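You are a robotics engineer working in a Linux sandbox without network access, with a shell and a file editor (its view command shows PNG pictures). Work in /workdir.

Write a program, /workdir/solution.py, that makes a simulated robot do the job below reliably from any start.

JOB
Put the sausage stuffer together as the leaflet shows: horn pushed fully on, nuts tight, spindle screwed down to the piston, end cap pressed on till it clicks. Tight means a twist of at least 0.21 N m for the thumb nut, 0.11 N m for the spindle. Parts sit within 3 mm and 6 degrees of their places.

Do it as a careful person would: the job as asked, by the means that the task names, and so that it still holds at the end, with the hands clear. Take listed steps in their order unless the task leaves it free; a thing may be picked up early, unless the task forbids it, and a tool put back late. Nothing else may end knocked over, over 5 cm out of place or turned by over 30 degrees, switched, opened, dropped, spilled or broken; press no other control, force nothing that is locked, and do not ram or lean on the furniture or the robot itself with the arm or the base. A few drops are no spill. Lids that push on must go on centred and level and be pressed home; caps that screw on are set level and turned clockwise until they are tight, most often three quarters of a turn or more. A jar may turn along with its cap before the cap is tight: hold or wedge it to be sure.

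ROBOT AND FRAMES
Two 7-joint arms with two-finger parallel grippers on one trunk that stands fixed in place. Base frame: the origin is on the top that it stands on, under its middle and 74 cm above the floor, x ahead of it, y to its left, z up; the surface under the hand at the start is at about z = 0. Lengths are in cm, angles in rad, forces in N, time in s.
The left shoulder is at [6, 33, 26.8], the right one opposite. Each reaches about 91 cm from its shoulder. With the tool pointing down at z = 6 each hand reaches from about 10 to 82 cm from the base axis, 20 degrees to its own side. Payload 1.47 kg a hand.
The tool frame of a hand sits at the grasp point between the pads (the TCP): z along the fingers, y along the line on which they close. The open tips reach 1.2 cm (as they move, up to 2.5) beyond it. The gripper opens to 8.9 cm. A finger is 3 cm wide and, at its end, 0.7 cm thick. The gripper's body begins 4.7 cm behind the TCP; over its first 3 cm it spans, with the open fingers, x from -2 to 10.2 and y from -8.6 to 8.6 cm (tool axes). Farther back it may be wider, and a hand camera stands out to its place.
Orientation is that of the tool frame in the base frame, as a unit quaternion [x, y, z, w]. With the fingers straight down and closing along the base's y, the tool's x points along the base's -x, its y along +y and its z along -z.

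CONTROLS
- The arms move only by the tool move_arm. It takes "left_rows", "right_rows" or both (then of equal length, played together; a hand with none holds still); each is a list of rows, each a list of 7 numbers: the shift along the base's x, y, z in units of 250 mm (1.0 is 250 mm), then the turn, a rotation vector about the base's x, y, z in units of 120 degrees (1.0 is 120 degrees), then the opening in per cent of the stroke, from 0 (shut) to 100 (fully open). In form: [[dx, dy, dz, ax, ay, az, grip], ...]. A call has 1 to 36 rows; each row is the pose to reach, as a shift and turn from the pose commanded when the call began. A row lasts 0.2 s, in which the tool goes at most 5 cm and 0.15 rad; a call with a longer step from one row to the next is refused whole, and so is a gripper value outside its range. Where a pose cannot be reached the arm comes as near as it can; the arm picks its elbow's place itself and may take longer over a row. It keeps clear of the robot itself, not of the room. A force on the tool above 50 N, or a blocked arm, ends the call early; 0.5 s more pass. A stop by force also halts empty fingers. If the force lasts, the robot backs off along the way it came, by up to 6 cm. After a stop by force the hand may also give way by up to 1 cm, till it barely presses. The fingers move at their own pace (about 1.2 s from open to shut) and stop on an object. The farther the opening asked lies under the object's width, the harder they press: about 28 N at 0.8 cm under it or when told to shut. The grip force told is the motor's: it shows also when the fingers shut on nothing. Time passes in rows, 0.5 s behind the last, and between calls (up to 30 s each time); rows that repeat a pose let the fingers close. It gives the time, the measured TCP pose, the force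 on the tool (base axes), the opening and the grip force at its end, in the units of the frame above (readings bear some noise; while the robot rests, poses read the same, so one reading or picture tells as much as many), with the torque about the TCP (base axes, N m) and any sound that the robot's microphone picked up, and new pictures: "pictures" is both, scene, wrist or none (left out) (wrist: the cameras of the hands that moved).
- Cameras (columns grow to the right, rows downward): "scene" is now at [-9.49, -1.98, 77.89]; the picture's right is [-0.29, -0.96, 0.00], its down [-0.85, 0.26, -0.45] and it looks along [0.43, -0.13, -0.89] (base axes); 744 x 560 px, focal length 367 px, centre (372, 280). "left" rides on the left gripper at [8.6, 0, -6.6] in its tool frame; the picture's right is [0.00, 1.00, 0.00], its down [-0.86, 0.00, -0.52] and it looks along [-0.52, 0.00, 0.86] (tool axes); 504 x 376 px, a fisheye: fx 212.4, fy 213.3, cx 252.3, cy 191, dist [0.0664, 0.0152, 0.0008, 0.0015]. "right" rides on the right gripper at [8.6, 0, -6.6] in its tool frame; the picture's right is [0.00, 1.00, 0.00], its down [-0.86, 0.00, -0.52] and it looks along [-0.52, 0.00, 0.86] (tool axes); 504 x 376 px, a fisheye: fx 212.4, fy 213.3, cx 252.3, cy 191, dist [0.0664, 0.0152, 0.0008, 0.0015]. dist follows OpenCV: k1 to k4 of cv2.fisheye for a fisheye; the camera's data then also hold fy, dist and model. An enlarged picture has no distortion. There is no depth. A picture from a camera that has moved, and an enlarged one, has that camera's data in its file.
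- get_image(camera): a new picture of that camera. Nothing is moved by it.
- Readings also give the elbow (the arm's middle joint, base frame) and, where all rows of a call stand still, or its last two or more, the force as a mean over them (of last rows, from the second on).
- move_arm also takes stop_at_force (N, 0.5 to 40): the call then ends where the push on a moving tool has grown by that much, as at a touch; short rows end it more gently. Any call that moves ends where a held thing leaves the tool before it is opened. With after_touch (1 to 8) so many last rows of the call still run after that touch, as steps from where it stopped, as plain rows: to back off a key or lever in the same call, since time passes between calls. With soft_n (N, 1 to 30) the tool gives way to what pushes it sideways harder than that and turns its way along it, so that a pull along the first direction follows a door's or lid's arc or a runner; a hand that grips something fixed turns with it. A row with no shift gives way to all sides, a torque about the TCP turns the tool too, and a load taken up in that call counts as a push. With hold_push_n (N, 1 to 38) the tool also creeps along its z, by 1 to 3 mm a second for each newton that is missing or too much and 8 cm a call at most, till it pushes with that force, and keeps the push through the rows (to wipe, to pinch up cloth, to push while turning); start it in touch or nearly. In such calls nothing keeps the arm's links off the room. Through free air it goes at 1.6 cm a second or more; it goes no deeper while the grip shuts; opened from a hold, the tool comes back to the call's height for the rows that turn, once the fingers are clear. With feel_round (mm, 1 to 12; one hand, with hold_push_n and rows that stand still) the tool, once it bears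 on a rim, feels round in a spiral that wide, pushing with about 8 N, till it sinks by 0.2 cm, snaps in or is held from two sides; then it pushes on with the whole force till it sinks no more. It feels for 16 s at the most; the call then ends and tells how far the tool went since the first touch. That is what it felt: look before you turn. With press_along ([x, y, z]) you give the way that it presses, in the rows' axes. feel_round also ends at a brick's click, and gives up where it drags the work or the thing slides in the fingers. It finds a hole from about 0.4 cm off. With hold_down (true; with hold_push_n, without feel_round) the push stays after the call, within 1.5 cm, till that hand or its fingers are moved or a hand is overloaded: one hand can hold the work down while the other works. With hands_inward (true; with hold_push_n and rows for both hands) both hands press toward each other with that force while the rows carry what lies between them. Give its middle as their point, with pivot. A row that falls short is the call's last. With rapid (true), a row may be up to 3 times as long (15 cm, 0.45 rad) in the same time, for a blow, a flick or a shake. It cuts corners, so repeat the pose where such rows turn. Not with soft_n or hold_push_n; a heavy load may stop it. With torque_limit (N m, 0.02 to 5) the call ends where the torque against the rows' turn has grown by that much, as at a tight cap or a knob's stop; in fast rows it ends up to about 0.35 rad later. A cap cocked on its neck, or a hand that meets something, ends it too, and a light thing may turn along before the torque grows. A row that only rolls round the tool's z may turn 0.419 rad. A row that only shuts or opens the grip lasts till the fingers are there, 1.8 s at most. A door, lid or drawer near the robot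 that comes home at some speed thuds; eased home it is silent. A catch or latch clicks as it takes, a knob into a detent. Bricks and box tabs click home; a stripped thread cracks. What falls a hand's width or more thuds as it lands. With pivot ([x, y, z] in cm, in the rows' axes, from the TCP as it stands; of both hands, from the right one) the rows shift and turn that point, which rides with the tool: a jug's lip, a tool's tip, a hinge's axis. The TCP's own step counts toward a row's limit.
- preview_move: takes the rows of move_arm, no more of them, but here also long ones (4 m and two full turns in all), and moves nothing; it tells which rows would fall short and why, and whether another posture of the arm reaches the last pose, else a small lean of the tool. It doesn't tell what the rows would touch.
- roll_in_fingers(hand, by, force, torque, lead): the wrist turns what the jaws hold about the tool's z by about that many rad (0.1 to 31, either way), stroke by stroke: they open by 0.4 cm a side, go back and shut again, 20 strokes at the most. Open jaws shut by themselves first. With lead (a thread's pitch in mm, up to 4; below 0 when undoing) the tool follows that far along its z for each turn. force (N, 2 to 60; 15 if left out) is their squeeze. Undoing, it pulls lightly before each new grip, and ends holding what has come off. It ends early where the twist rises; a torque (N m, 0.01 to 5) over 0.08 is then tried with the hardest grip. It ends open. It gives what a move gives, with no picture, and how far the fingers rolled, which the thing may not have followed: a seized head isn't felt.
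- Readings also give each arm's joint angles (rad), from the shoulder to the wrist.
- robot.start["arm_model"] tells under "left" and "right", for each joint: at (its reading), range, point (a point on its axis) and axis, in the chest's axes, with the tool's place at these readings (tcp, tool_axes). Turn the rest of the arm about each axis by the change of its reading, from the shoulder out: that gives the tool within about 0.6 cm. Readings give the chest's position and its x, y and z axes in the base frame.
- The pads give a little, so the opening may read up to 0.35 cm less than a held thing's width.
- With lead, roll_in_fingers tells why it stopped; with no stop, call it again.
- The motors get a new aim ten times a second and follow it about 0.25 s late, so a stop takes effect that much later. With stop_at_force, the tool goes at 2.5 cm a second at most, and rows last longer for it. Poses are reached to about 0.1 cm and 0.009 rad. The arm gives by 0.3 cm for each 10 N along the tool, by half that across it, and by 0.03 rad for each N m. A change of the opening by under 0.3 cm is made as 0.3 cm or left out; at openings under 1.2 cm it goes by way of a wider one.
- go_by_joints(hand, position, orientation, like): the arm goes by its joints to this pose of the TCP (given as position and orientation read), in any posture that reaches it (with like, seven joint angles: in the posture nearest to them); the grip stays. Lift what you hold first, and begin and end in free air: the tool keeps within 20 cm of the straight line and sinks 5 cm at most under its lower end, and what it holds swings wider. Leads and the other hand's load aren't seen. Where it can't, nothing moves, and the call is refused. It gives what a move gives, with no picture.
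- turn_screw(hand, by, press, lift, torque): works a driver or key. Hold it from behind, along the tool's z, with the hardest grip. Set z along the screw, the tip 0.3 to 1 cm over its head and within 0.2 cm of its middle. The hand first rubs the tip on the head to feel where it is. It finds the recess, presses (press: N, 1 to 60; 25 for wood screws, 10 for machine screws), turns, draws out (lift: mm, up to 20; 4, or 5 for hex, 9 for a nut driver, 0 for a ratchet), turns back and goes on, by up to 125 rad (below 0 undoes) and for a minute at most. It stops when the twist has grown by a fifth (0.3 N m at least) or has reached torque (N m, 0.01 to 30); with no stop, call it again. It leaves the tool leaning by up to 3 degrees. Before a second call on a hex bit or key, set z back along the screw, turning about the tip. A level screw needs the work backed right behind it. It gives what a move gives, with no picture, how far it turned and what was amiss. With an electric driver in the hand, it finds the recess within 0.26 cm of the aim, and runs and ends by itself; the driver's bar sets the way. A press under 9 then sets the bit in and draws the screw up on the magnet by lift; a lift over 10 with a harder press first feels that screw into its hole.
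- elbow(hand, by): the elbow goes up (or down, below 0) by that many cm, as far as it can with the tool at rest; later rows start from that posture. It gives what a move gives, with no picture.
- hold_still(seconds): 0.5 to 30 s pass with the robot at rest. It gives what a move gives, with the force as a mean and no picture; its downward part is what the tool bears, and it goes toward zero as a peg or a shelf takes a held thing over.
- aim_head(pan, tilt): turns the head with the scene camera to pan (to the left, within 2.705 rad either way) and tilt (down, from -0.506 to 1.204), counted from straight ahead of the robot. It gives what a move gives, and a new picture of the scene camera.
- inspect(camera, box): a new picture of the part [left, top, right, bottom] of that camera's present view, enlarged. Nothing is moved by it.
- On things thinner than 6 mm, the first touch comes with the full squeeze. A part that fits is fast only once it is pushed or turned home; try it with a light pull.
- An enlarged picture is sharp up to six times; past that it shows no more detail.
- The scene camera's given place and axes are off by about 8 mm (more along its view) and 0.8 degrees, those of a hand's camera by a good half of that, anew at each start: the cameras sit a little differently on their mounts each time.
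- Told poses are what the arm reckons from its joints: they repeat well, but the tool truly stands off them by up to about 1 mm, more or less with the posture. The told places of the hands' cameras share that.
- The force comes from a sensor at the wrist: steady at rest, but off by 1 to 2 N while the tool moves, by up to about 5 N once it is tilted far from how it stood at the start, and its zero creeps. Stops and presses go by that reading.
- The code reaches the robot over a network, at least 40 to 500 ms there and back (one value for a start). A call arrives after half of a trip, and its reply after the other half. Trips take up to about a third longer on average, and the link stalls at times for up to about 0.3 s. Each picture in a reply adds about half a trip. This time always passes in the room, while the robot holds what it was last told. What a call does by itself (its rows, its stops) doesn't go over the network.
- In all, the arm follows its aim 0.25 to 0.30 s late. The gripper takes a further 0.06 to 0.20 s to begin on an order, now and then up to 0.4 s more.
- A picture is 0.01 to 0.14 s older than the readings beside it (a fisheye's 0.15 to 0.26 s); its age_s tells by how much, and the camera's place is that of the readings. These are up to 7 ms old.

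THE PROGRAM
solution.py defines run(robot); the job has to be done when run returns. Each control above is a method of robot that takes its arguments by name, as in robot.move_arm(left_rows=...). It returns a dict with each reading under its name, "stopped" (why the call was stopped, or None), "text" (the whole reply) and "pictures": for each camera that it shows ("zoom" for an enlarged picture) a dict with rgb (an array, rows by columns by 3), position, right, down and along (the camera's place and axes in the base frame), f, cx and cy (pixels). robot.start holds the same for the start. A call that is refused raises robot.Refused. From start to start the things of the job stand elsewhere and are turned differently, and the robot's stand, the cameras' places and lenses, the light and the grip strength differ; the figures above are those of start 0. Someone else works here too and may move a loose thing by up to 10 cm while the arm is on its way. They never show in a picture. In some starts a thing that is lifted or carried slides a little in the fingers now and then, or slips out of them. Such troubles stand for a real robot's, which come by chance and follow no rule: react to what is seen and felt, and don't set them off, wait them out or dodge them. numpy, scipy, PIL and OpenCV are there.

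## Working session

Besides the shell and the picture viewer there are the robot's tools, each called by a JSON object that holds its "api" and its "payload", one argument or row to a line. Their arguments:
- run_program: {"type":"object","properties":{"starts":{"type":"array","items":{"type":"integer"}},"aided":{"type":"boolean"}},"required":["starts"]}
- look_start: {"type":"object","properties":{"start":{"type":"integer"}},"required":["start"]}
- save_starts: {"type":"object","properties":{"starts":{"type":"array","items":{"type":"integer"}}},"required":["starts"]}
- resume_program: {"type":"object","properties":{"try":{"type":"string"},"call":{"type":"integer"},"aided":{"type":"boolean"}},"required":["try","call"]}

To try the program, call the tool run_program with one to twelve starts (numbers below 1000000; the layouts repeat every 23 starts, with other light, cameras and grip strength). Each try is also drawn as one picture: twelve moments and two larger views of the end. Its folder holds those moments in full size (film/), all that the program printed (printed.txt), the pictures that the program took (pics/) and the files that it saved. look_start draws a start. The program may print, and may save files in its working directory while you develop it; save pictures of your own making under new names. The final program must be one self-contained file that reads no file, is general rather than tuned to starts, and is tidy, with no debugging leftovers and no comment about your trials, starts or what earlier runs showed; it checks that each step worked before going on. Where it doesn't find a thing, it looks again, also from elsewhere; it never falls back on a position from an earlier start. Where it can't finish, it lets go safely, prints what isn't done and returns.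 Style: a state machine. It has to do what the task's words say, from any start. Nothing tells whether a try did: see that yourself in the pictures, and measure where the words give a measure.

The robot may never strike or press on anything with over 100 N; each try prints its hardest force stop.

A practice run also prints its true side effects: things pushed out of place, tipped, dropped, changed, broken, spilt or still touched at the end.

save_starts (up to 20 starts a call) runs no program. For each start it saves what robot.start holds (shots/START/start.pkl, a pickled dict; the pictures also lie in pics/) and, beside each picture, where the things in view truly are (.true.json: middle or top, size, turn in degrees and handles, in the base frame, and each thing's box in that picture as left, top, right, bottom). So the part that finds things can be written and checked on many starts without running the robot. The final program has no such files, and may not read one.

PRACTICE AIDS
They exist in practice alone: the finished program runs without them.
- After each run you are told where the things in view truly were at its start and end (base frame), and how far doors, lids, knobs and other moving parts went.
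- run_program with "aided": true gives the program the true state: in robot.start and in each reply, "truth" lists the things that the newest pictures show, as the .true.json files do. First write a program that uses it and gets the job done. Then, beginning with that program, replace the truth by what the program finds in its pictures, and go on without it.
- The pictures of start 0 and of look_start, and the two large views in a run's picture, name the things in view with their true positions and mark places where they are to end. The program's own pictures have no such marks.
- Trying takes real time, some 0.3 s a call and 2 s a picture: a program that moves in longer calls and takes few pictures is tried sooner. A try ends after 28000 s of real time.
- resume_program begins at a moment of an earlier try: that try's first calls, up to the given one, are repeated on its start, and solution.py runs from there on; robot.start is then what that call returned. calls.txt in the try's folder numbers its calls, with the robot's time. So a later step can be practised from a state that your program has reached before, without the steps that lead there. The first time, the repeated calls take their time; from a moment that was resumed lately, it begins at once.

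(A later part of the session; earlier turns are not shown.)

```bash
cd /workdir && cat src/e_arm.py src/f_scene.py
```

```text
# ---------------------------------------------------------------------- arms

class Trouble(Exception):
    """A step did not go as planned."""


SWIVELS = vec(0.0, -0.35, 0.35, -0.7, 0.7, -1.1, 1.1)
PARKS = (-0.9, 2.0), (-0.4, 1.0), (-0.1, 0.7)       # lean of the upper arm, bend of the elbow
BENDS = vec([1, 0, 0, 0, 0, 0, 0], [0, 0.6, 0, 0, 0, -0.6, 0], [0, 0, 0, 0.6, 0, -0.6, 0], [-0.7, 0, 0.7, 0, 0, 0, 0],
            [0, 0, 0, 0, 0, 0, 1])      # changes of posture that keep the hand about upright
MAST = [drum(4.2, 0, 62), drum(6.0, 0, 2), box((-16, 2), (-8, 8), (62, 90))]
CRUISE = 13.0
UNDER_CRUISE = box((-150, 150), (-150, 150), (-10, CRUISE - 2.5))
LEAST_SAFETY = 0.5
FINEST = 38.0       # pixels to the centimetre; finer pictures show knurls and bevels that the outlines leave out


class Arm:
    """Readings, clearance and motion of one arm. A safety is a clearance in units of the one that is wanted."""

    def __init__(self, cell, name):
        start = cell.robot.start
        self.cell, self.name = cell, name
        self.chain = Chain(start["arm_model"][name], np.array(start["chest position"]), 1 if name == "right" else -1)
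        self.read(start)
        self.grip = self.opening
        self.load = np.zeros((0, 4))
        self.lens = start["pictures"][name]
        self.eye = self.tool.inverse() @ Picture(self.lens).told
        self.mount = np.zeros(6)

    def read(self, reply):
        def get(key):
            return np.array(reply[f"{self.name}_{key}"])
        self.tool = Pose(get("position"), Rotation.from_quat(get("orientation")).as_matrix())
        self.q, self.force = get("joint angles"), get("ft_force")
        self.opening, self.squeeze = float(get("opening")), float(get("grip_force"))

    @property
    def other(self):
        return self.cell.arms["left" if self.name == "right" else "right"]

    @property
    def camera(self):
        return (self.tool @ self.eye).nudged(self.mount)

    def in_tool(self):
        return np.concatenate([gripper_balls(self.opening), self.load])

    def body(self, q=None):
        return joined(self.chain.balls(self.q[None] if q is None else q, self.in_tool()))

    def swept(self, postures, opening):
        """The room that the arm takes in all of these postures."""
        centres, radii = joined(self.chain.balls(postures, gripper_balls(opening)))
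        return centres.reshape(1, -1, 3), np.tile(radii, len(centres))

    def column(self):
        """The part of the arm that no posture moves aside."""
        centres, radii = self.body()
        return np.r_[centres[0, :5], self.chain.points[1:2]][None], radii[:6]

    def safety(self, q, in_tool, things, other, margin):
        """How safe each posture is; the hand wants `margin` from the things."""
        near, middle, hand = self.chain.balls(q, in_tool)
        centres, radii = joined([(near[0][:, 5:], near[1][5:]), middle, hand])
        upper_arm, forearm = (middle[0][:, :2], middle[1][:2]), (middle[0][:, -2:], middle[1][-2:])
        return np.min([
            gap_between(hand, joined([near, upper_arm])) / 2.0,
            gap_between(forearm, near) / 1.0,
            gap_between((centres, radii), other) / 2.0,
            (self.cell.room.distance(centres) - radii).min(1) / 2.0,
            (things.distance(hand[0]) - hand[1]).min(1) / margin,
            (self.chain.slack(q) - 0.01) / 0.08], 0)

    def rate(self, ways, opening, solids, spin=False, beside=None):
        """For each way (a few tool poses in a row) its cost and its best postures; no way through costs inf.
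        With `spin`, the hand also has to be free to roll all round at the last pose; `beside` is the room that
        the other arm takes meanwhile."""
        keys = np.array([np.r_[way[0].p, way[-1].p, way[-1].R.ravel()] for way in ways]).round(3) + 0.0
        _, first, same = np.unique(keys, axis=0, return_index=True, return_inverse=True)
        ways, same = [ways[i] for i in first], same.ravel()

        def stacked(k):
            return (np.repeat([way[k].p for way in ways], len(SWIVELS), 0),
                    np.repeat([way[k].R for way in ways], len(SWIVELS), 0))

        q, found = self.chain.postures(*stacked(0), np.tile(SWIVELS, len(ways)))
        postures = [q]
        for k in range(1, len(ways[0])):
            q, reached = self.chain.solve(q, *stacked(k), rounds=7)
            postures.append(q)
            found &= reached
        rolled = [np.c_[q[:, :6], np.full(len(q), roll)] for roll in np.linspace(-2.9, 2.9, 12)] if spin else []
        surroundings = gripper_balls(opening), Solids(solids), beside or self.other.column(), 0.8
        safety = np.where(found, 1.5, 0.0)
        for q in postures[::-1] + rolled:
            alive = safety >= LEAST_SAFETY
            if alive.any():
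                safety[alive] = np.minimum(safety[alive], self.safety(q[alive], *surroundings))
        cost = 10 * (1.5 - safety) + np.abs(postures[0][:, 2]) + 0.2 * np.abs(postures[0] - self.q).sum(1)
        cost = np.where(safety >= LEAST_SAFETY, cost, np.inf).reshape(len(ways), -1)
        best = cost.argmin(1) + np.arange(len(ways)) * len(SWIVELS)
        leaning = np.array([PI - way[-1].tilt for way in ways])
        return (cost.min(1) + 6 * leaning)[same], np.stack(postures, 1)[best][same]

    def parks(self):
        """Postures that hold the hand high over the arm's own foot."""
        return np.array([[azimuth, lean, 0, bend, 0, 2.0, self.q[6].clip(-2.8, 2.8)]
                         for azimuth in np.linspace(-2.8, 2.8, 17) for lean, bend in PARKS])

    def route(self, goal, solids):
        """A list of postures that leads to the goal, high over the table and clear of everything. Two trees of
        paths grow from the ends toward random postures, ever farther from the straight way, until they meet."""
        surroundings = self.in_tool(), Solids(solids + [UNDER_CRUISE]), self.other.body(), 2.5
        ends = np.array([self.q, goal])
        at_ends = self.safety(ends, *surroundings)

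        def reach(a, b, wanted):
            way = np.linspace(a, b, 2 + int(np.abs(b - a).max() / 0.03))
            near_ends = at_ends - 0.15 + 0.7 * np.abs(way[:, None] - ends).max(2)
            blocked = np.flatnonzero(self.safety(way, *surroundings) < np.minimum(near_ends.min(1), wanted))
            return way[max(blocked[0] - 4, 0)] if len(blocked) else b

        dice, trees = np.random.default_rng(self.cell.calls), ([[ends[0]]], [[ends[1]]])
        for attempt in range(900):
            wanted, spread = np.interp(attempt, (300, 900), (1.0, 0.6)), min(attempt / 100, 0.8)
            shares = dice.uniform(-0.3, 1.3, 3).clip(0, 1)[[0, 1, 1, 1, 1, 1, 2]]
            target = ends[0] + shares * (ends[1] - ends[0]) + spread * dice.normal(size=5) @ BENDS if attempt else goal
            for tree in trees[::-1 if attempt % 2 else 1]:
                path = min(tree, key=lambda path: np.linalg.norm((path[-1] - target)[:6]))
                target = reach(path[-1], target, wanted)
                tree.append(path + [target])
            if trees[0][-1][-1] is trees[1][-1][-1]:
                path, route = trees[0][-1] + trees[1][-1][-2::-1], [0]
                while route[-1] < len(path) - 1:
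                    route.append(next((k for k in range(len(path) - 1, route[-1] + 1, -1)
                                       if reach(path[route[-1]], path[k], wanted) is path[k]), route[-1] + 1))
                return [path[k] for k in route]
        raise Trouble(f"the {self.name} arm finds no clear route")

    def follow(self, route):
        """Goes through a route by joints, in legs short enough to be taken as they are planned."""
        for a, b in zip(route, route[1:]):
            change = np.abs(b - a)
            legs = int(np.ceil(max(change[:6].max() / 0.8, change[6] / 2.4))) if change.max() > 2e-3 else 0
            for q in np.linspace(a, b, legs + 1)[1:]:
                tool = self.chain.pose(q)
                reply = self.cell.call("go_by_joints", hand=self.name, position=tool.p.tolist(), like=q.tolist(),
                                       orientation=Rotation.from_matrix(tool.R).as_quat().tolist())
                if reply["stopped"] or np.abs(self.q - q).max() > 0.5:
                    raise Trouble(f"the {self.name} arm left its route: {reply['stopped']}")

    def go(self, goal, solids):
        self.follow(self.route(goal, solids))

    def park(self, solids, other_postures=None):
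        """Parks where the arm hides little of the table, or leaves room for these postures of the other arm."""
        q = self.parks()
        ways = np.linspace(self.q, q, 9)[2:].reshape(-1, 7)
        safety = self.safety(ways, self.in_tool(), Solids(solids), self.other.column(), 2.5).reshape(-1, len(q))
        body = self.body(q)
        cost = 0.3 * np.abs(q - self.q).sum(1) + 10 * np.maximum(1.5 - safety[-1], 0) + 4 * (safety.min(0) < 1)
        if other_postures is None:
            cost += 20 * screened(self.cell.head, self.cell.spots, body).mean(1)
        else:
            needed = self.other.swept(other_postures, STROKE)
            cost += 3 * np.maximum(6 - gap_between((body[0][:, 6:], body[1][6:]), needed), 0)
        for index in np.argsort(cost)[:3]:
            try:
                route = self.route(q[index], solids)
            except Trouble:
                continue
            if np.abs(q[index] - self.q).max() > 0.1:
                self.follow(route)
            return
        raise Trouble(f"the {self.name} arm cannot get out of the way")

    def rows(self, tool, step=3.0, rest=0):
        """The move_arm rows that lead straight to a pose, `step` cm a row, and stay there for `rest` rows."""
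        shift, spin = tool.p - self.tool.p, turn_of(tool.R @ self.tool.R.T)
        count = min(int(np.ceil(max(1, np.linalg.norm(shift) / step, np.linalg.norm(spin) / 0.12))), 36 - rest)
        grip = float(np.clip(100 * self.grip / STROKE, 0, 100))
        return [[*(share * shift / 25).tolist(), *(share * spin / (2 * PI / 3)).tolist(), grip]
                for share in np.minimum(np.arange(1, count + rest + 1) / count, 1)]

    def move(self, tool, step=3.0, rest=0, **options):
        return self.cell.call("move_arm", **{f"{self.name}_rows": self.rows(tool, step, rest)}, **options)

    def settle_at(self, tool, step=2.0):
        """Goes to a pose as exactly as the arm can."""
        for _ in range(3):
            stopped = self.move(tool, step, rest=1)["stopped"]
            miss = np.abs(self.tool.p - tool.p).max()
            if stopped or miss < 0.045:
                break
        if stopped or miss > 0.2:
            raise Trouble(f"the {self.name} hand is {miss:.1f} cm off its aim: {stopped}")

    def rise(self):
        """Takes the hand, and what it holds, straight up to the cruising height."""
        self.move(self.tool.shifted(max(CRUISE - lowest(self.tool, self.in_tool()), 5.0) * UP), rest=1)

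    def press(self, way, force, rows=5, **options):
        """Creeps this way until it pushes with the force."""
        return self.cell.call("move_arm", **{f"{self.name}_rows": self.rows(self.tool, rest=rows)},
                              hold_push_n=force, press_along=way.tolist(), **options)

    def drive(self, way, force, depth):
        """Pushes this way in small steps that give way to the sides, up to a force or a depth, and eases off again.
        Gives the force reached."""
        start, unloaded, asked = self.tool.p, self.force, np.zeros(3)
        for _ in range(80):
            push = (unloaded - self.force) @ way
            aside = self.force - unloaded + push * way
            if push > force or (self.tool.p - start) @ way > depth:
                break
            step = 0.12 * way * (np.linalg.norm(aside) < 4) + 0.015 * aside
            self.move(self.tool.shifted(step), rest=1)
            asked += step
        self.move(self.tool.shifted(self.tool.p - start - asked), 0.4, rest=1)
        return push

        self.grip = opening
        self.move(self.tool)

    def look(self, points):
        """An enlarged picture of the hand's camera that takes in these points."""
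        pixels = lens_pixels(self.lens, self.camera.inverse() @ points)
        size = np.array(self.lens["rgb"].shape[1::-1])
        low = np.clip(pixels.min(0) - 2, 0, size - 12)
        high = np.clip(pixels.max(0) + 2, low + 12, size)
        zoom = self.cell.zoom(self.name, low, high)
        distance = np.median(np.linalg.norm(points - self.camera.p, axis=1))
        return Picture(resized(zoom, min(1.0, FINEST * distance / zoom["f"])), self.mount)

    def screens(self):
        return placed(self.tool, gripper_screens(self.opening))


class Cell:
    """The robot with its two arms, and the table and walls around it."""

    def __init__(self, robot):
        self.robot, self.calls, self.heard = robot, 0, ""
        self.arms = {name: Arm(self, name) for name in HANDS}
        self.head = np.array(robot.start["pictures"]["scene"]["position"])
        self.table = self.room = self.spots = None

    def call(self, control, **arguments):
        self.calls += 1
        try:
            reply = getattr(self.robot, control)(**arguments)
        except self.robot.Refused as refusal:
            raise Trouble(f"{control} was refused: {refusal}") from refusal
        self.heard += str(reply.get("heard", ""))
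        if control != "inspect":
            for arm in self.arms.values():
                arm.read(reply)
        return reply

    def zoom(self, camera, low, high):
        return self.call("inspect", camera=camera, box=[int(v) for v in (*low, *high)])["pictures"]["zoom"]

    def rest(self):
        """Lets the arms and the pictures catch up."""
        self.call("hold_still", seconds=0.5)

    def set_table(self, table):
        """Walls stand at the table's back and right, a counter with things on it at its left."""
        depth, width = TABLE_HALF
        self.table = table
        self.room = Solids(MAST + placed(table, [box((depth, 200), (-200, 200), (0, 300)),
                                                 box((-200, 200), (-200, -width), (0, 300))]))
        self.counter = placed(table, [box((-depth, depth), (width + 3, 200), (0, 26))])
        spots = table @ level_grid(np.arange(3 - depth, depth, 3.0), np.arange(3 - width, width, 3.0)).reshape(-1, 3)
        feet = [arm.chain.foot for arm in self.arms.values()] + [vec(0, 0, 0)]
        self.spots = spots[(spots[:, 0] > -3) & np.all([np.linalg.norm(spots - foot, axis=1) > 7 for foot in feet], 0)]


# --------------------------------------------------------------------- scene

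def tint(rgb):
    """Colour without brightness: the logarithms of red and of blue against green."""
    logs = np.log(rgb + 4)
    return np.stack([logs[..., 0] - logs[..., 1], logs[..., 2] - logs[..., 1]], -1)


def find_table(picture):
    """The pose of the table top: the rectangle of its size that covers the most wood."""
    ahead = picture.project(level_grid(np.arange(8.0, 42), np.arange(-30.0, 30)))
    wood = np.median(tint(sample(picture.smooth, ahead)), (0, 1))
    is_wood = (np.linalg.norm(tint(picture.smooth) - wood, axis=2) < 0.15).astype(np.float32)
    grid, best = level_grid(np.arange(-100.0, 130), np.arange(-130.0, 130)), (0.4, None)
    for yaw in np.radians(np.arange(-80, 81)):
        points = Pose.flat(0, 0, 0, yaw) @ grid
        pixels = picture.project(points)
        cover = cv2.blur(sample(is_wood, pixels) * picture.inside(pixels),
                         tuple(int(2 * half) for half in TABLE_HALF[::-1]), borderType=cv2.BORDER_CONSTANT)
        if cover.max() > best[0]:
            best = cover.max(), Pose.flat(*points.reshape(-1, 3)[cover.argmax()], yaw)
    if best[1] is None:
        raise Trouble("the table doesn't show")
    return best[1]


class Scene:
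    """Where the things are, as far as that is known, and the search for those that aren't."""

    def __init__(self, cell):
        self.cell = cell
        self.poses = {}
        self.lost = set(SHAPES)
        self.rides_on = {"horn": "rest", "spindle": "rest"}
        self.anchored = False

    def solids(self, *skip):
        return [solid for name, pose in self.poses.items() if name not in skip
                for solid in placed(pose, SHAPES[name].solids)]

    def missing(self):
        return bool(self.lost)

    def forget(self, name):
        self.lost.add(self.rides_on.get(name, name))

    def move(self, name, pose):
        """Sets a thing's pose; what it stands on and what stands on that go along."""
        carrier, change = self.rides_on.get(name, name), pose @ self.poses[name].inverse()
        for other in self.poses:
            if self.rides_on.get(other, other) == carrier:
                self.poses[other] = change @ self.poses[other]

    def lift(self, name):
        self.rides_on.pop(name, None)

    def mount(self, name, pose):
        self.poses[name], self.rides_on[name] = pose, "base"

    def anchor(self, base):
        """Takes the base's exact pose; the first time, its error also corrects all else that the head saw."""
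        if not self.anchored:
            error = base.p - self.poses["base"].p
            self.poses = {name: pose.shifted(error) for name, pose in self.poses.items()}
        self.anchored = True
        self.move("base", base)

    def free_spots(self, name):
        """Spots on the table, near the base, with room for a part and the hand round it."""
        cell = self.cell
        spots, size = cell.spots, np.linalg.norm(SHAPES[name].bounds()[:, :2], axis=1).max()
        room = np.minimum(Solids(self.solids(name)).distance(spots + UP), cell.room.distance(spots) - 10) - size
        edge = np.min(TABLE_HALF - np.abs(cell.table.inverse() @ spots)[:, :2], 1) - size
        reach = np.array([np.linalg.norm(spots - arm.chain.foot, axis=1) for arm in cell.arms.values()])
        awkward = np.maximum(7 - room, 0) + np.maximum(np.abs(reach - 44) - 19, 0).sum(0)
        cost = np.linalg.norm(spots - self.poses["base"].p, axis=1) + 5 * awkward
        cost[(room < 2.5) | (edge < 4)] = np.inf
        return spots[np.argsort(cost)[:12]]

    def overview(self):
        """The head's view of the whole table, pieced together from enlarged pictures."""
        whole = self.cell.call("aim_head", pan=0.0, tilt=1.2)["pictures"]["scene"]
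        self.cell.head = np.array(whole["position"])
        picture, zoom = Picture(whole), 3
        pixels = picture.project(np.concatenate([self.cell.spots, self.cell.spots + 12 * UP]))
        low, high = np.maximum(pixels.min(0) - 10, 0), np.minimum(pixels.max(0) + 10, picture.size)
        tile = (picture.size / zoom).astype(int)
        rgb = cv2.resize(picture.rgb, None, fx=zoom, fy=zoom)
        centre = (picture.centre + 0.5) * zoom - 0.5
        for corner in product(*(np.linspace(a, max(a, b - side), int(np.ceil((b - a) / (side - 4))))
                                for a, b, side in zip(low, high, tile))):
            corner = np.minimum(corner, picture.size - tile).astype(int)
            part = Picture(self.cell.zoom("scene", corner, corner + tile))
            scale = zoom * picture.f / part.f
            cv2.warpAffine(part.rgb, np.c_[scale * np.eye(2), centre - scale * part.centre], rgb.shape[1::-1], rgb,
                           borderMode=cv2.BORDER_TRANSPARENT)
        return Picture({**whole, "rgb": rgb, "f": zoom * whole["f"], "cx": zoom * whole["cx"], "cy": zoom * whole["cy"]})

    def clear_view(self):
        cell = self.cell
        if cell.table is None:
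            whole = cell.call("aim_head", pan=0.0, tilt=1.2)["pictures"]["scene"]
            cell.head = np.array(whole["position"])
            cell.set_table(find_table(Picture(whole)))
        for arm in cell.arms.values():
            arm.park(self.solids() + cell.counter + ([] if self.poses else [box((-150, 150), (-150, 150), (0, 24))]))
```

```bash
cd /workdir && head -c 29000 src/g_job.py
```

```text
# ----------------------------------------------------------------------- job

SEEN = 0.4          # least share of an outline that a picture has to bear out
SEATED = 0.2
TRIES = 6


class Job:
    """The state machine. Each state is a method that returns the next state, or raises Trouble."""

    def __init__(self, robot):
        self.cell = Cell(robot)
        self.scene = Scene(self.cell)
        self.todo = list(STEPS)
        self.calibrated = []
        self.arm = None
        self.grasp = None       # the tool's pose in the part's frame
        self.direct = False     # whether that grasp can put the part on
        self.held = None        # the part's pose in the tool frame while the hand has it
        self.seat = None        # where the part is to end
        self.engaged = False    # whether the part is on its partner
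        self.bracing = False    # whether the other hand is on the barrel
        self.failed = []        # hands and postures in which taking the part went wrong
        self.troubles = self.relays = 0

    def run(self, state=None):
        state = state or self.survey
        while state:
            try:
                state = state()
            except Trouble as trouble:
                print(f"{self.step.name if self.todo else 'the end'}: {trouble}")
                self.troubles += 1
                state = self.recover if self.troubles < TRIES else self.give_up

    @property
    def step(self):
        return self.todo[0]

    @property
    def back(self):
        return self.seat.R @ self.step.back

    def obstacles(self, *skip):
        return self.scene.solids(*skip) + self.cell.counter

    # ---- looking with a hand's camera

    def screens(self, *skip):
        return self.scene.solids(*skip) + self.arm.screens() + (self.arm.other.screens() if self.bracing else [])

    def see(self, shape, poses, skip, spread, radius, axes=LEVEL):
        """Looks for a shape near these poses; gives where it is and how well the picture bears that out."""
        screens, eye = self.screens(*skip), self.arm.camera.p
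        points = poses[0] @ shape.outline(poses[0].inverse() @ eye)[0]
        points = points[~hidden(points, eye, screens + placed(poses[0], shape.solids))]
        if len(points) < 6:
            return poses[0], 0.0
        margins = np.r_[0.5 * np.eye(3), (radius + 0.3) * axes]
        picture = self.arm.look((points[:, None] + np.r_[margins, -margins]).reshape(-1, 3))
        return max((fit(shape, search(picture, shape, [pose], radius, screens, axes)[0], [picture], spread, screens)
                    for pose in poses), key=lambda result: result[1])

    def see_lying(self, radius):
        """Measures where the part lies; it is lost if it doesn't show within `radius` of where it was."""
        step = self.step
        pose = self.scene.poses[step.name]
        turns = radius * vec(0, -0.03, 0.03, -0.06, 0.06, -0.09, 0.09) if len(step.alike) < 6 else (0,)
        found, support = self.see(step.shape, [Pose(pose.p, turn(yaw * UP) @ pose.R) for yaw in turns], [step.name],
                                  (0.5, 0.5, 0, 0, 0, 0.1 * (len(turns) > 1)), radius)
        if support < SEEN + 0.1:
            self.scene.forget(step.name)
            raise Trouble("it isn't where it was")
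        self.scene.move(step.name, found)

    def see_load(self):
        """Finds how the part sits in the fingers; it may have slid or swung there."""
        arm, step = self.arm, self.step
        self.check_grip()
        pads = Pose((0, 0, finger_reach(step.width) - 0.4))
        shape = Group([(step.shape, pads.inverse() @ self.held)])
        found, support = self.see(shape, [arm.tool @ pads], [step.name], (0.2, 0.1, 0.02, 0.005, 0.03, 0.03),
                                  0.15, arm.tool.R.T[2:])
        if support < SEEN + 0.2:
            poses = [arm.tool @ pads @ Pose(R=turn(vec(0, swing, 0))) for swing in (0, -0.1, 0.1, -0.2, 0.2, -0.3, 0.3)]
            slid = self.see(shape, poses, [step.name], (0.3, 0.1, 0.3, 0.005, 0.1, 0.03), 1.5, arm.tool.R.T[::2])
            if slid[1] > support + 0.15:
                found, support = slid
        if support < SEEN:
            raise Trouble("it doesn't show in the fingers")
        self.hold(arm.tool.inverse() @ found @ pads.inverse() @ self.held)

    def partners(self):
        """The partners' edges round the place where the part goes on, and that place."""
        step = self.step
        mouth = self.seat.shifted(step.entry * self.back)
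        radius = 14 if step.standoff > 10 else np.abs(step.shape.bounds()).max(0)[:2].min() + 6
        return Group([(SHAPES[name], mouth.inverse() @ self.scene.poses[name]) for name in step.partners], radius), mouth

    def see_seat(self, radius=0.5):
        """Measures the partners anew; tells whether they show."""
        shape, mouth = self.partners()
        found, support = self.see(shape, [mouth], self.step.partners, (0.3, 0.3, 0.02, 0, 0, 0.02), radius)
        if support >= SEEN:
            change = found @ mouth.inverse()
            self.seat = change @ self.seat
            for name in self.step.partners:
                self.scene.poses[name] = change @ self.scene.poses[name]
        return support >= SEEN

    def see_on_seat(self, short, radius):
        """How far short of its seat the part shows, looked for within `radius` of `short`; None if it doesn't show."""
        step = self.step
        spread = np.r_[np.maximum(0.5 * np.abs(step.back), 0.05 + step.play), 0, step.hangs.tilt / 3, step.play / 5]
        poses = [self.seat.shifted(short * self.back) @ Pose.flat(0, 0, 0, yaw) @ step.hangs
                 for yaw in {0, step.play / 7, -step.play / 7}]
        found, support = self.see(step.shape, poses, [step.name], spread, radius, UP[None] if step.back[2] else LEVEL)
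        if support < SEEN:
            return None
        self.scene.poses[step.name] = found
        return (found.p - (self.seat @ step.hangs).p) @ self.back

    def viewpoint(self):
        """The tool's pose near the seat in which the held part hides the least of its partners."""
        step, (shape, mouth) = self.step, self.partners()

        def shown(tool):
            eye = (tool @ self.arm.eye).nudged(self.arm.mount).p
            screens = (self.scene.solids(step.name) + placed(tool, gripper_screens(step.width))
                       + placed(tool @ self.held, step.shape.solids))
            return np.sum(~hidden(mouth @ shape.outline(mouth.inverse() @ eye)[0], eye, screens))

        return max((self.aim(short, step.aside) for short in np.linspace(step.standoff, step.entry + 1, 6)), key=shown)

    # ---- the hand and its load

    def hold(self, held):
        step = self.step
        self.held = held
        low, high = step.shape.bounds()[[0, -1]]
        lattice = np.array(list(product(*np.linspace(low, high, 3).T)))
        self.arm.load = np.c_[held @ lattice, np.full(len(lattice), 0.3)]
        self.scene.poses[step.name] = self.arm.tool @ held

    def holds(self):
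        return abs(self.arm.opening - self.step.width) < 0.45 and self.arm.squeeze > 5

    def check_grip(self):
        if not self.holds():
            raise Trouble(f"the fingers don't hold it (they are {self.arm.opening:.1f} cm apart)")

    def let_go(self):
        self.held, self.arm.load = None, np.zeros((0, 4))
        self.arm.set_grip(self.step.width + self.step.slack)

    def unbrace(self):
        if self.bracing:
            helper = self.arm.other
            helper.move(helper.tool.shifted(1.5 * UP))
            helper.move(helper.tool @ Pose((0, 0, -7)), rest=1)
            self.bracing = False

    def aim(self, short, aside=0.0):
        """The tool's pose that has the held part this far short of its seat."""
        return self.seat.shifted(short * self.back) @ Pose((0, aside, 0)) @ self.held.inverse()

    def short(self):
        return ((self.arm.tool @ self.held).p - self.seat.p) @ self.back

    # ---- planning

    def rate_taking(self, arm, grasps):
        tools = [self.scene.poses[self.step.name] @ grasp for grasp in grasps]
        cost, postures = arm.rate([[tool.shifted(CRUISE * UP), tool.shifted(1.2 * UP)] for tool in tools],
                                  self.step.width + 2, self.obstacles(self.step.name))
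        cost[[lowest(tool, gripper_balls(self.step.width + 2)) < 0.05 for tool in tools]] = np.inf
        return cost + [0.7 * abs((grasp @ (3 * UP))[0]) * bool(self.step.spare) for grasp in grasps], postures

    def rate_putting(self, arm, grasps):
        """For each grasp the cost of the best way round to put the part on, its postures and that seat."""
        step = self.step
        seats = [self.scene.poses[step.partners[0]] @ Pose(step.seat) @ alike for alike in step.alike]
        back = seats[0].R @ step.back
        lift = max(CRUISE - seats[0].p[2] - step.standoff * back[2] - step.shape.bounds()[0, 2], 0)
        stages = (step.aside, step.standoff * back + lift * UP), (step.aside, step.standoff * back), (0, 1.2 * UP)
        cost, postures = arm.rate([[(seat @ Pose((0, aside, 0)) @ grasp).shifted(shift) for aside, shift in stages]
                                   for grasp in grasps for seat in seats],
                                  step.width + step.slack, self.obstacles(step.name), spin=step.pitch > 0)
        best = cost.reshape(len(grasps), -1).argmin(1)
        rows = np.arange(len(grasps)) * len(seats) + best
        return cost[rows], postures[rows], [seats[i] for i in best]

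    def rate_bracing(self, arm, postures):
        """The other hand's cheapest way to hold the barrel while `arm` is in these postures."""
        step = self.step
        tools = [self.scene.poses["barrel"] @ brace for brace in BRACES]
        cost, holds = arm.other.rate([[tool @ Pose((0, 0, -back)) for back in (8, 4, 0)] for tool in tools],
                                     0, self.obstacles("barrel", step.name),
                                     beside=arm.swept(postures, step.width + step.slack))
        return cost.min(), holds[cost.argmin()], tools[cost.argmin()]

    def choose(self, direct):
        """The cheapest way to take the part: its cost, hand, grasp and postures; `direct`: it also puts the part on."""
        grasps, options = self.step.grasps(direct), []
        for arm in self.cell.arms.values():
            cost, postures = self.rate_taking(arm, grasps)
            usable = np.flatnonzero(np.isfinite(cost))
            cost, postures = cost[usable], postures[usable]
            if direct and len(usable):
                more, then, _ = self.rate_putting(arm, [grasps[i] for i in usable])
                cost, postures = cost + more, np.concatenate([postures, then], 1)
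            for name, posture in self.failed:
                cost += (name == arm.name) * (1 + 4 * (np.abs(postures[:, 0] - posture).max(1) < 0.4))
            options += [(c, arm, grasps[i], q) for c, i, q in zip(cost, usable, postures)]
        best = np.inf, None, None, None
        for cost, arm, grasp, postures in sorted(options, key=lambda option: option[0]):
            if direct and self.step.braced and cost < best[0]:
                cost += max(self.rate_bracing(arm, postures[2:])[0] - 2, 0)
            if cost < best[0]:
                best = cost, arm, grasp, postures
        return best

    def travel(self, postures, *skip):
        """Parks the other arm clear of these postures and goes to the first of them."""
        self.arm.other.park(self.obstacles(*skip), postures)
        self.arm.go(postures[0], self.obstacles(*skip))

    # ---- states

    def survey(self):
        self.scene.find(self.held and self.step.name)
        return self.calibrate if len(self.calibrated) < 2 else self.carry if self.held else self.approach

    def calibrate(self):
        """Finds how a hand's camera sits on its mount, from four views of the base with only the wrist rolled."""
        arm = self.arm = next(arm for arm in self.cell.arms.values() if arm.name not in self.calibrated)
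        base = self.scene.poses["base"]
        spots = [base @ vec(x, y, 22) for x, y in ((0, 4.5), (0, 0), (4, 4.5), (-4, 4.5), (0, 9), (0, -5))]
        tools = [tool_down(spot, yaw) for spot in spots for yaw in (0, PI)]
        cost, postures = arm.rate([[tool] for tool in tools], STROKE, self.obstacles(), spin=True)
        if not np.isfinite(cost.min()):
            raise Trouble(f"the {arm.name} hand can't get over the base")
        postures = np.repeat(postures[np.argmin(cost + 0.3 * np.arange(len(cost)))], 4, 0)
        postures[:, 6] = np.linspace(2.3, -2.3, 4) * (1 if arm.q[6] > 0 else -1)
        self.travel(postures)
        pictures = []
        for posture in postures:
            arm.follow([arm.q, posture])
            self.cell.rest()
            if not pictures:
                base, support = self.see(BASE, [base @ Pose.flat(0, 0, 0, yaw) for yaw in (0, -0.04, 0.04, -0.08, 0.08)],
                                         ["base"], (1, 1, 0.5, 0.01, 0.01, 0.05), 3.0)
                if support < SEEN:
                    self.scene.forget("base")
                    raise Trouble("the base isn't where it was")
                base = Pose.flat(*base.p[:2], 0, base.yaw)
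            pictures.append(arm.look(base @ BASE.outline(50 * UP)[0]))

        def unpack(x):
            return base.nudged(x[:6]), [picture.told.nudged(x[6:]) for picture in pictures]

        x, support = adjust(BASE, pictures, unpack, (1, 1, 0, 0.003, 0.003, 0.05, 0.5, 0.5, 0.7, 0.007, 0.007, 0.007),
                            (30, 20, 14, 8, 5, 3, 2.5, 2.5), self.scene.solids("base"))
        if support < SEEN + 0.15:
            raise Trouble(f"the {arm.name} camera's views of the base don't agree")
        arm.mount = x[6:]
        base = unpack(x)[0]
        self.scene.anchor(Pose.flat(*base.p[:2], 0, base.yaw))
        self.calibrated.append(arm.name)
        return self.calibrate if len(self.calibrated) < 2 else self.approach

    def approach(self):
        """Chooses hand and grasp, goes over the part and measures where it lies."""
        step = self.step
        if self.scene.missing():
            return self.survey
        choice = direct = self.choose(direct=True)
        if step.lies and direct[0] > (np.finfo(float).max if self.relays else 12):
            other = self.choose(direct=False)
            choice = other if other[0] + 9 < direct[0] else direct
        if not np.isfinite(choice[0]):
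            raise Trouble("neither hand can take it")
        self.direct = choice is direct
        _, self.arm, self.grasp, postures = choice
        self.failed.append((self.arm.name, postures[0]))
        self.arm.set_grip(step.width + 2)
        self.travel(postures)
        self.cell.rest()
        self.see_lying(1.6)
        if not np.isfinite(self.rate_taking(self.arm, [self.grasp])[0][0]):
            raise Trouble("it lies too badly for this grasp")
        return self.take

    def take(self):
        arm, step = self.arm, self.step
        arm.move(self.scene.poses[step.name] @ self.grasp @ Pose((0, 0, -3.5)), rest=2, stop_at_force=8)
        self.see_lying(0.5)
        self.grip_at(self.scene.poses[step.name] @ self.grasp)
        self.failed.pop()
        self.scene.lift(step.name)
        arm.move(arm.tool.shifted(CRUISE * UP), 2.0)
        self.check_grip()
        return self.carry if self.direct else self.set_down

    def grip_at(self, tool):
        arm, step = self.arm, self.step
        reply = arm.move(tool, 1.0, rest=1, stop_at_force=8)
        if np.linalg.norm(arm.tool.p - tool.p) > 0.3:
            raise Trouble(f"the hand doesn't get down to it: {reply['stopped']}")
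        arm.set_grip(step.shut)
        self.check_grip()
        held = arm.tool.inverse() @ self.scene.poses[step.name]
        self.hold(held.shifted(-(held @ self.grasp.p) * vec(0, 1, 0)))

    def set_down(self):
        """Lays the part on a free spot, from where it can be taken in a better way."""
        self.relays += 1
        if self.relays > 3:
            raise Trouble("no grasp brings it to its seat")
        self.lay_down()
        return self.approach

    def lay_down(self):
        arm, step = self.arm, self.step
        goals = [Pose(spot) @ spin @ (step.lies or Pose()) for spot in self.scene.free_spots(step.name) for spin in spins(8)]
        alike = min(step.alike, key=lambda alike: PI - (alike @ self.held.inverse()).tilt)
        cost, postures = arm.rate([[(goal @ alike @ self.held.inverse()).shifted(up * UP) for up in (CRUISE, 1.2)]
                                   for goal in goals], step.width + step.slack, self.obstacles(step.name))
        if not np.isfinite(cost.min()):
            raise Trouble("there is no free spot for it")
        goal = goals[cost.argmin()]
        self.travel(postures[cost.argmin()], step.name)
        self.cell.rest()
        self.see_load()
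        tool = goal @ alike @ self.held.inverse()
        arm.move(tool.shifted(1.5 * UP))
        arm.move(tool.shifted(-0.5 * UP), 0.2, stop_at_force=3)
        self.let_go()
        self.scene.poses[step.name] = goal
        arm.rise()

    def carry(self):
        arm, step = self.arm, self.step
        cost, postures, seats = self.rate_putting(arm, [self.held.inverse()])
        if not np.isfinite(cost[0] + (self.rate_bracing(arm, postures[0])[0] if step.braced else 0)):
            if step.lies:
                return self.set_down
            raise Trouble("the hand can't bring it to its seat")
        self.seat = seats[0]
        self.travel(postures[0], step.name)
        return self.brace if step.braced else self.align

    def brace(self):
        """The other hand holds the barrel down, with its closed fingers on the rim."""
        helper = self.arm.other
        _, postures, tool = self.rate_bracing(self.arm, self.rate_putting(self.arm, [self.held.inverse()])[1][0])
        helper.set_grip(0)
        helper.go(postures[0], self.obstacles(self.step.name))
        self.bracing = True
        helper.move(tool.shifted(0.6 * UP), 1.0, rest=1, stop_at_force=8)
        helper.press(-UP, 25, rows=8, hold_down=True)
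        if abs(helper.tool.p[2] - tool.p[2]) > 0.8 or helper.force[2] < 12:
            raise Trouble("the other hand doesn't bear on the barrel's rim")
        return self.align

    def align(self):
        """Looks at the part and at its seat from close by, and brings the part just short of its partner."""
        arm, step = self.arm, self.step
        arm.move(self.aim(step.standoff, step.aside), 2.0)
        arm.move(self.viewpoint(), 2.0, rest=2)
        self.see_load()
        if not self.see_seat():
            self.scene.forget("base")
            raise Trouble(f"the {step.partners[0]} isn't where it was")
        arm.settle_at(self.aim(step.entry + 0.4))
        self.check_grip()
        return self.insert

    def insert(self):
        """Slides or pushes the part on, to its seat or to the start of its thread."""
        arm, step = self.arm, self.step
        self.engaged, self.cell.heard = True, ""
        if step.braced:
            arm.drive(-self.back, step.push, self.short() + 0.8)
        else:
            depth = self.short() - step.travel + 0.3 + 0.03 * step.push
            arm.move(arm.tool.shifted(-depth * self.back), 0.25, rest=1, stop_at_force=step.push, soft_n=1.5)
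            self.check_grip()
            if self.short() > step.travel + SEATED:
                arm.press(-self.back, 8, feel_round=3)
        self.cell.rest()
        self.see_load()
        if self.short() > step.travel + SEATED:
            raise Trouble(f"it sticks {self.short() - step.travel:.1f} cm short")
        return self.screw if step.pitch else self.click if step.click else self.release

    def screw(self):
        arm, step = self.arm, self.step
        axis = arm.tool @ (self.held @ vec(0, 0, step.tip) * vec(1, 0, 1)) if self.held else self.seat.p
        short = (self.scene.poses[step.name].p - self.seat.p) @ self.back
        self.let_go()
        for _ in range(6):
            height = self.seat.p[2] + short + step.tip + finger_reach(step.width)
            arm.settle_at(tool_down((*axis[:2], height), tool_yaw(arm.tool)))
            before = arm.tool.p[2]
            reply = self.cell.call("roll_in_fingers", hand=arm.name, lead=10 * step.pitch, torque=step.torque,
                                   by=min(31.0, 2 * PI * (max(short, 0) + 0.15) / step.pitch))
            arm.grip = arm.opening
            self.cell.rest()
            short = self.see_on_seat(short + arm.tool.p[2] - before, 1.0)
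            if short is None:
                raise Trouble("it doesn't show on its thread")
            if "torque" in (reply["stopped"] or ""):
                if short < SEATED:
                    return self.release
                self.cell.call("roll_in_fingers", hand=arm.name, lead=-10 * step.pitch, by=-PI)
                arm.grip = arm.opening
                raise Trouble(f"it binds on its thread, {short:.1f} cm short")
        raise Trouble(f"it doesn't come tight, {short:.1f} cm short")

    def click(self):
        """Presses the cap home with the closed fingers; it would slide between them."""
        arm, step = self.arm, self.step
        top = self.scene.poses[step.name].p[2] + CAP_TOP
        over = tool_down((*self.seat.p[:2], top + 0.3 + finger_reach(0)), tool_yaw(arm.tool))
        self.let_go()
        arm.move(over.shifted(UP))
        arm.set_grip(0)
        arm.settle_at(over)
        arm.drive(-UP, step.click, 1.0)
        arm.move(over.shifted(UP))
        if "snap" not in self.cell.heard and "click" not in self.cell.heard:
            raise Trouble("it doesn't click")
        return self.release

    def release(self):
        """Lets go, draws back and checks that the part sits where it should."""
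        step = self.step
        self.let_go()
        self.arm.rise()
        short = self.see_on_seat(0.0, 1.2)
        if short is None or short > SEATED + step.play:
            raise Trouble("it doesn't sit on its seat")
        self.unbrace()
        self.scene.mount(step.name, self.seat @ step.hangs)
        if step.name == "spindle":
            self.turn_spindle_frame()
        self.todo.pop(0)
        self.troubles, self.relays, self.engaged, self.failed, self.seat = 0, 0, False, [], None
        return self.approach if self.todo else self.finish

    def turn_spindle_frame(self):
        """Lays the spindle's x through the corner of its hexagon that points most nearly along the base's x."""
        place, yaw = self.scene.poses["spindle"].p, self.scene.poses["base"].yaw
        poses = [Pose.flat(*place, yaw + k * PI / 30) for k in (0, -1, 1, -2, 2, -3, 3, -4, 4, 5)]
        found, support = self.see(HEX, poses, ["spindle"], (0.05, 0.05, 0, 0, 0, 0.1), 0.12)
        self.scene.poses["spindle"] = Pose.flat(*place, found.yaw if support > SEEN else yaw)

    def recover(self):
        """Draws back from whatever went wrong, and goes on from where the part now is."""
        if self.arm is None:
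            return self.survey
        if self.held and self.holds():
            self.withdraw()
            return self.survey if self.scene.missing() else self.carry
        if self.held and not self.engaged:
            self.scene.forget(self.step.name)
        self.let_go()
        self.arm.rise()
        if self.engaged:
            return self.regrip
        self.unbrace()
        return self.survey if len(self.calibrated) < 2 else self.approach

    def withdraw(self):
        """Takes the held part off its partner, the way it went on, and up."""
        arm, step = self.arm, self.step
        if self.engaged and step.braced:
            arm.drive(self.back, step.push, step.entry + 0.5 - self.short())
            self.cell.rest()
            self.see_load()
            if self.short() < step.entry:
                self.let_go()
                raise Trouble("it doesn't come off again")
        elif self.engaged:
            arm.move(arm.tool.shifted((step.entry + 0.5 - self.short()) * self.back), 0.25, soft_n=1.5)
        self.engaged = False
        self.unbrace()
        arm.rise()

    def regrip(self):
        """Takes hold again of a part that was let go on its partner but isn't home."""
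        arm, step = self.arm, self.step
        short = self.see_on_seat(step.entry / 2, step.entry / 2 + 0.5)
        if short is None:
            self.engaged = False
            self.scene.forget(step.name)
            raise Trouble(f"it isn't on the {step.partners[0]}")
        if step.pitch and short < step.travel + SEATED:
            return self.screw
        tool = min((self.seat.shifted(short * self.back) @ alike @ self.grasp for alike in step.alike),
                   key=lambda tool: np.linalg.norm(turn_of(tool.R @ arm.tool.R.T)))
        self.seat = (tool @ self.grasp.inverse()).shifted(-short * self.back)
        self.scene.poses[step.name] = tool @ self.grasp.inverse()
        arm.move(tool.shifted(3 * UP))
        self.grip_at(tool)
        return self.insert

    def give_up(self):
        """Lays down what the hand holds, or leaves it on its partner, and draws the hands back."""
        for action in (self.unload, self.let_go, self.arm.rise, self.unbrace) if self.arm else ():
            try:
                action()
            except Trouble as trouble:
                print(trouble)
        return self.finish

    def unload(self):
        if self.held and self.holds() and not self.engaged:
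            try:
                self.withdraw()
                self.lay_down()
            except Trouble:
                self.arm.move(self.arm.tool.shifted(-lowest(self.arm.tool, self.arm.in_tool()) * UP), 1.0, stop_at_force=3)

    def finish(self):
        try:
            if self.arm:
                self.arm.park(self.obstacles())
        except Trouble as trouble:
            print(trouble)
        print("Not done: " + ", ".join(step.name for step in self.todo) if self.todo else "The stuffer is put together.")
        return None


def run(robot):
    Job(robot).run()
```

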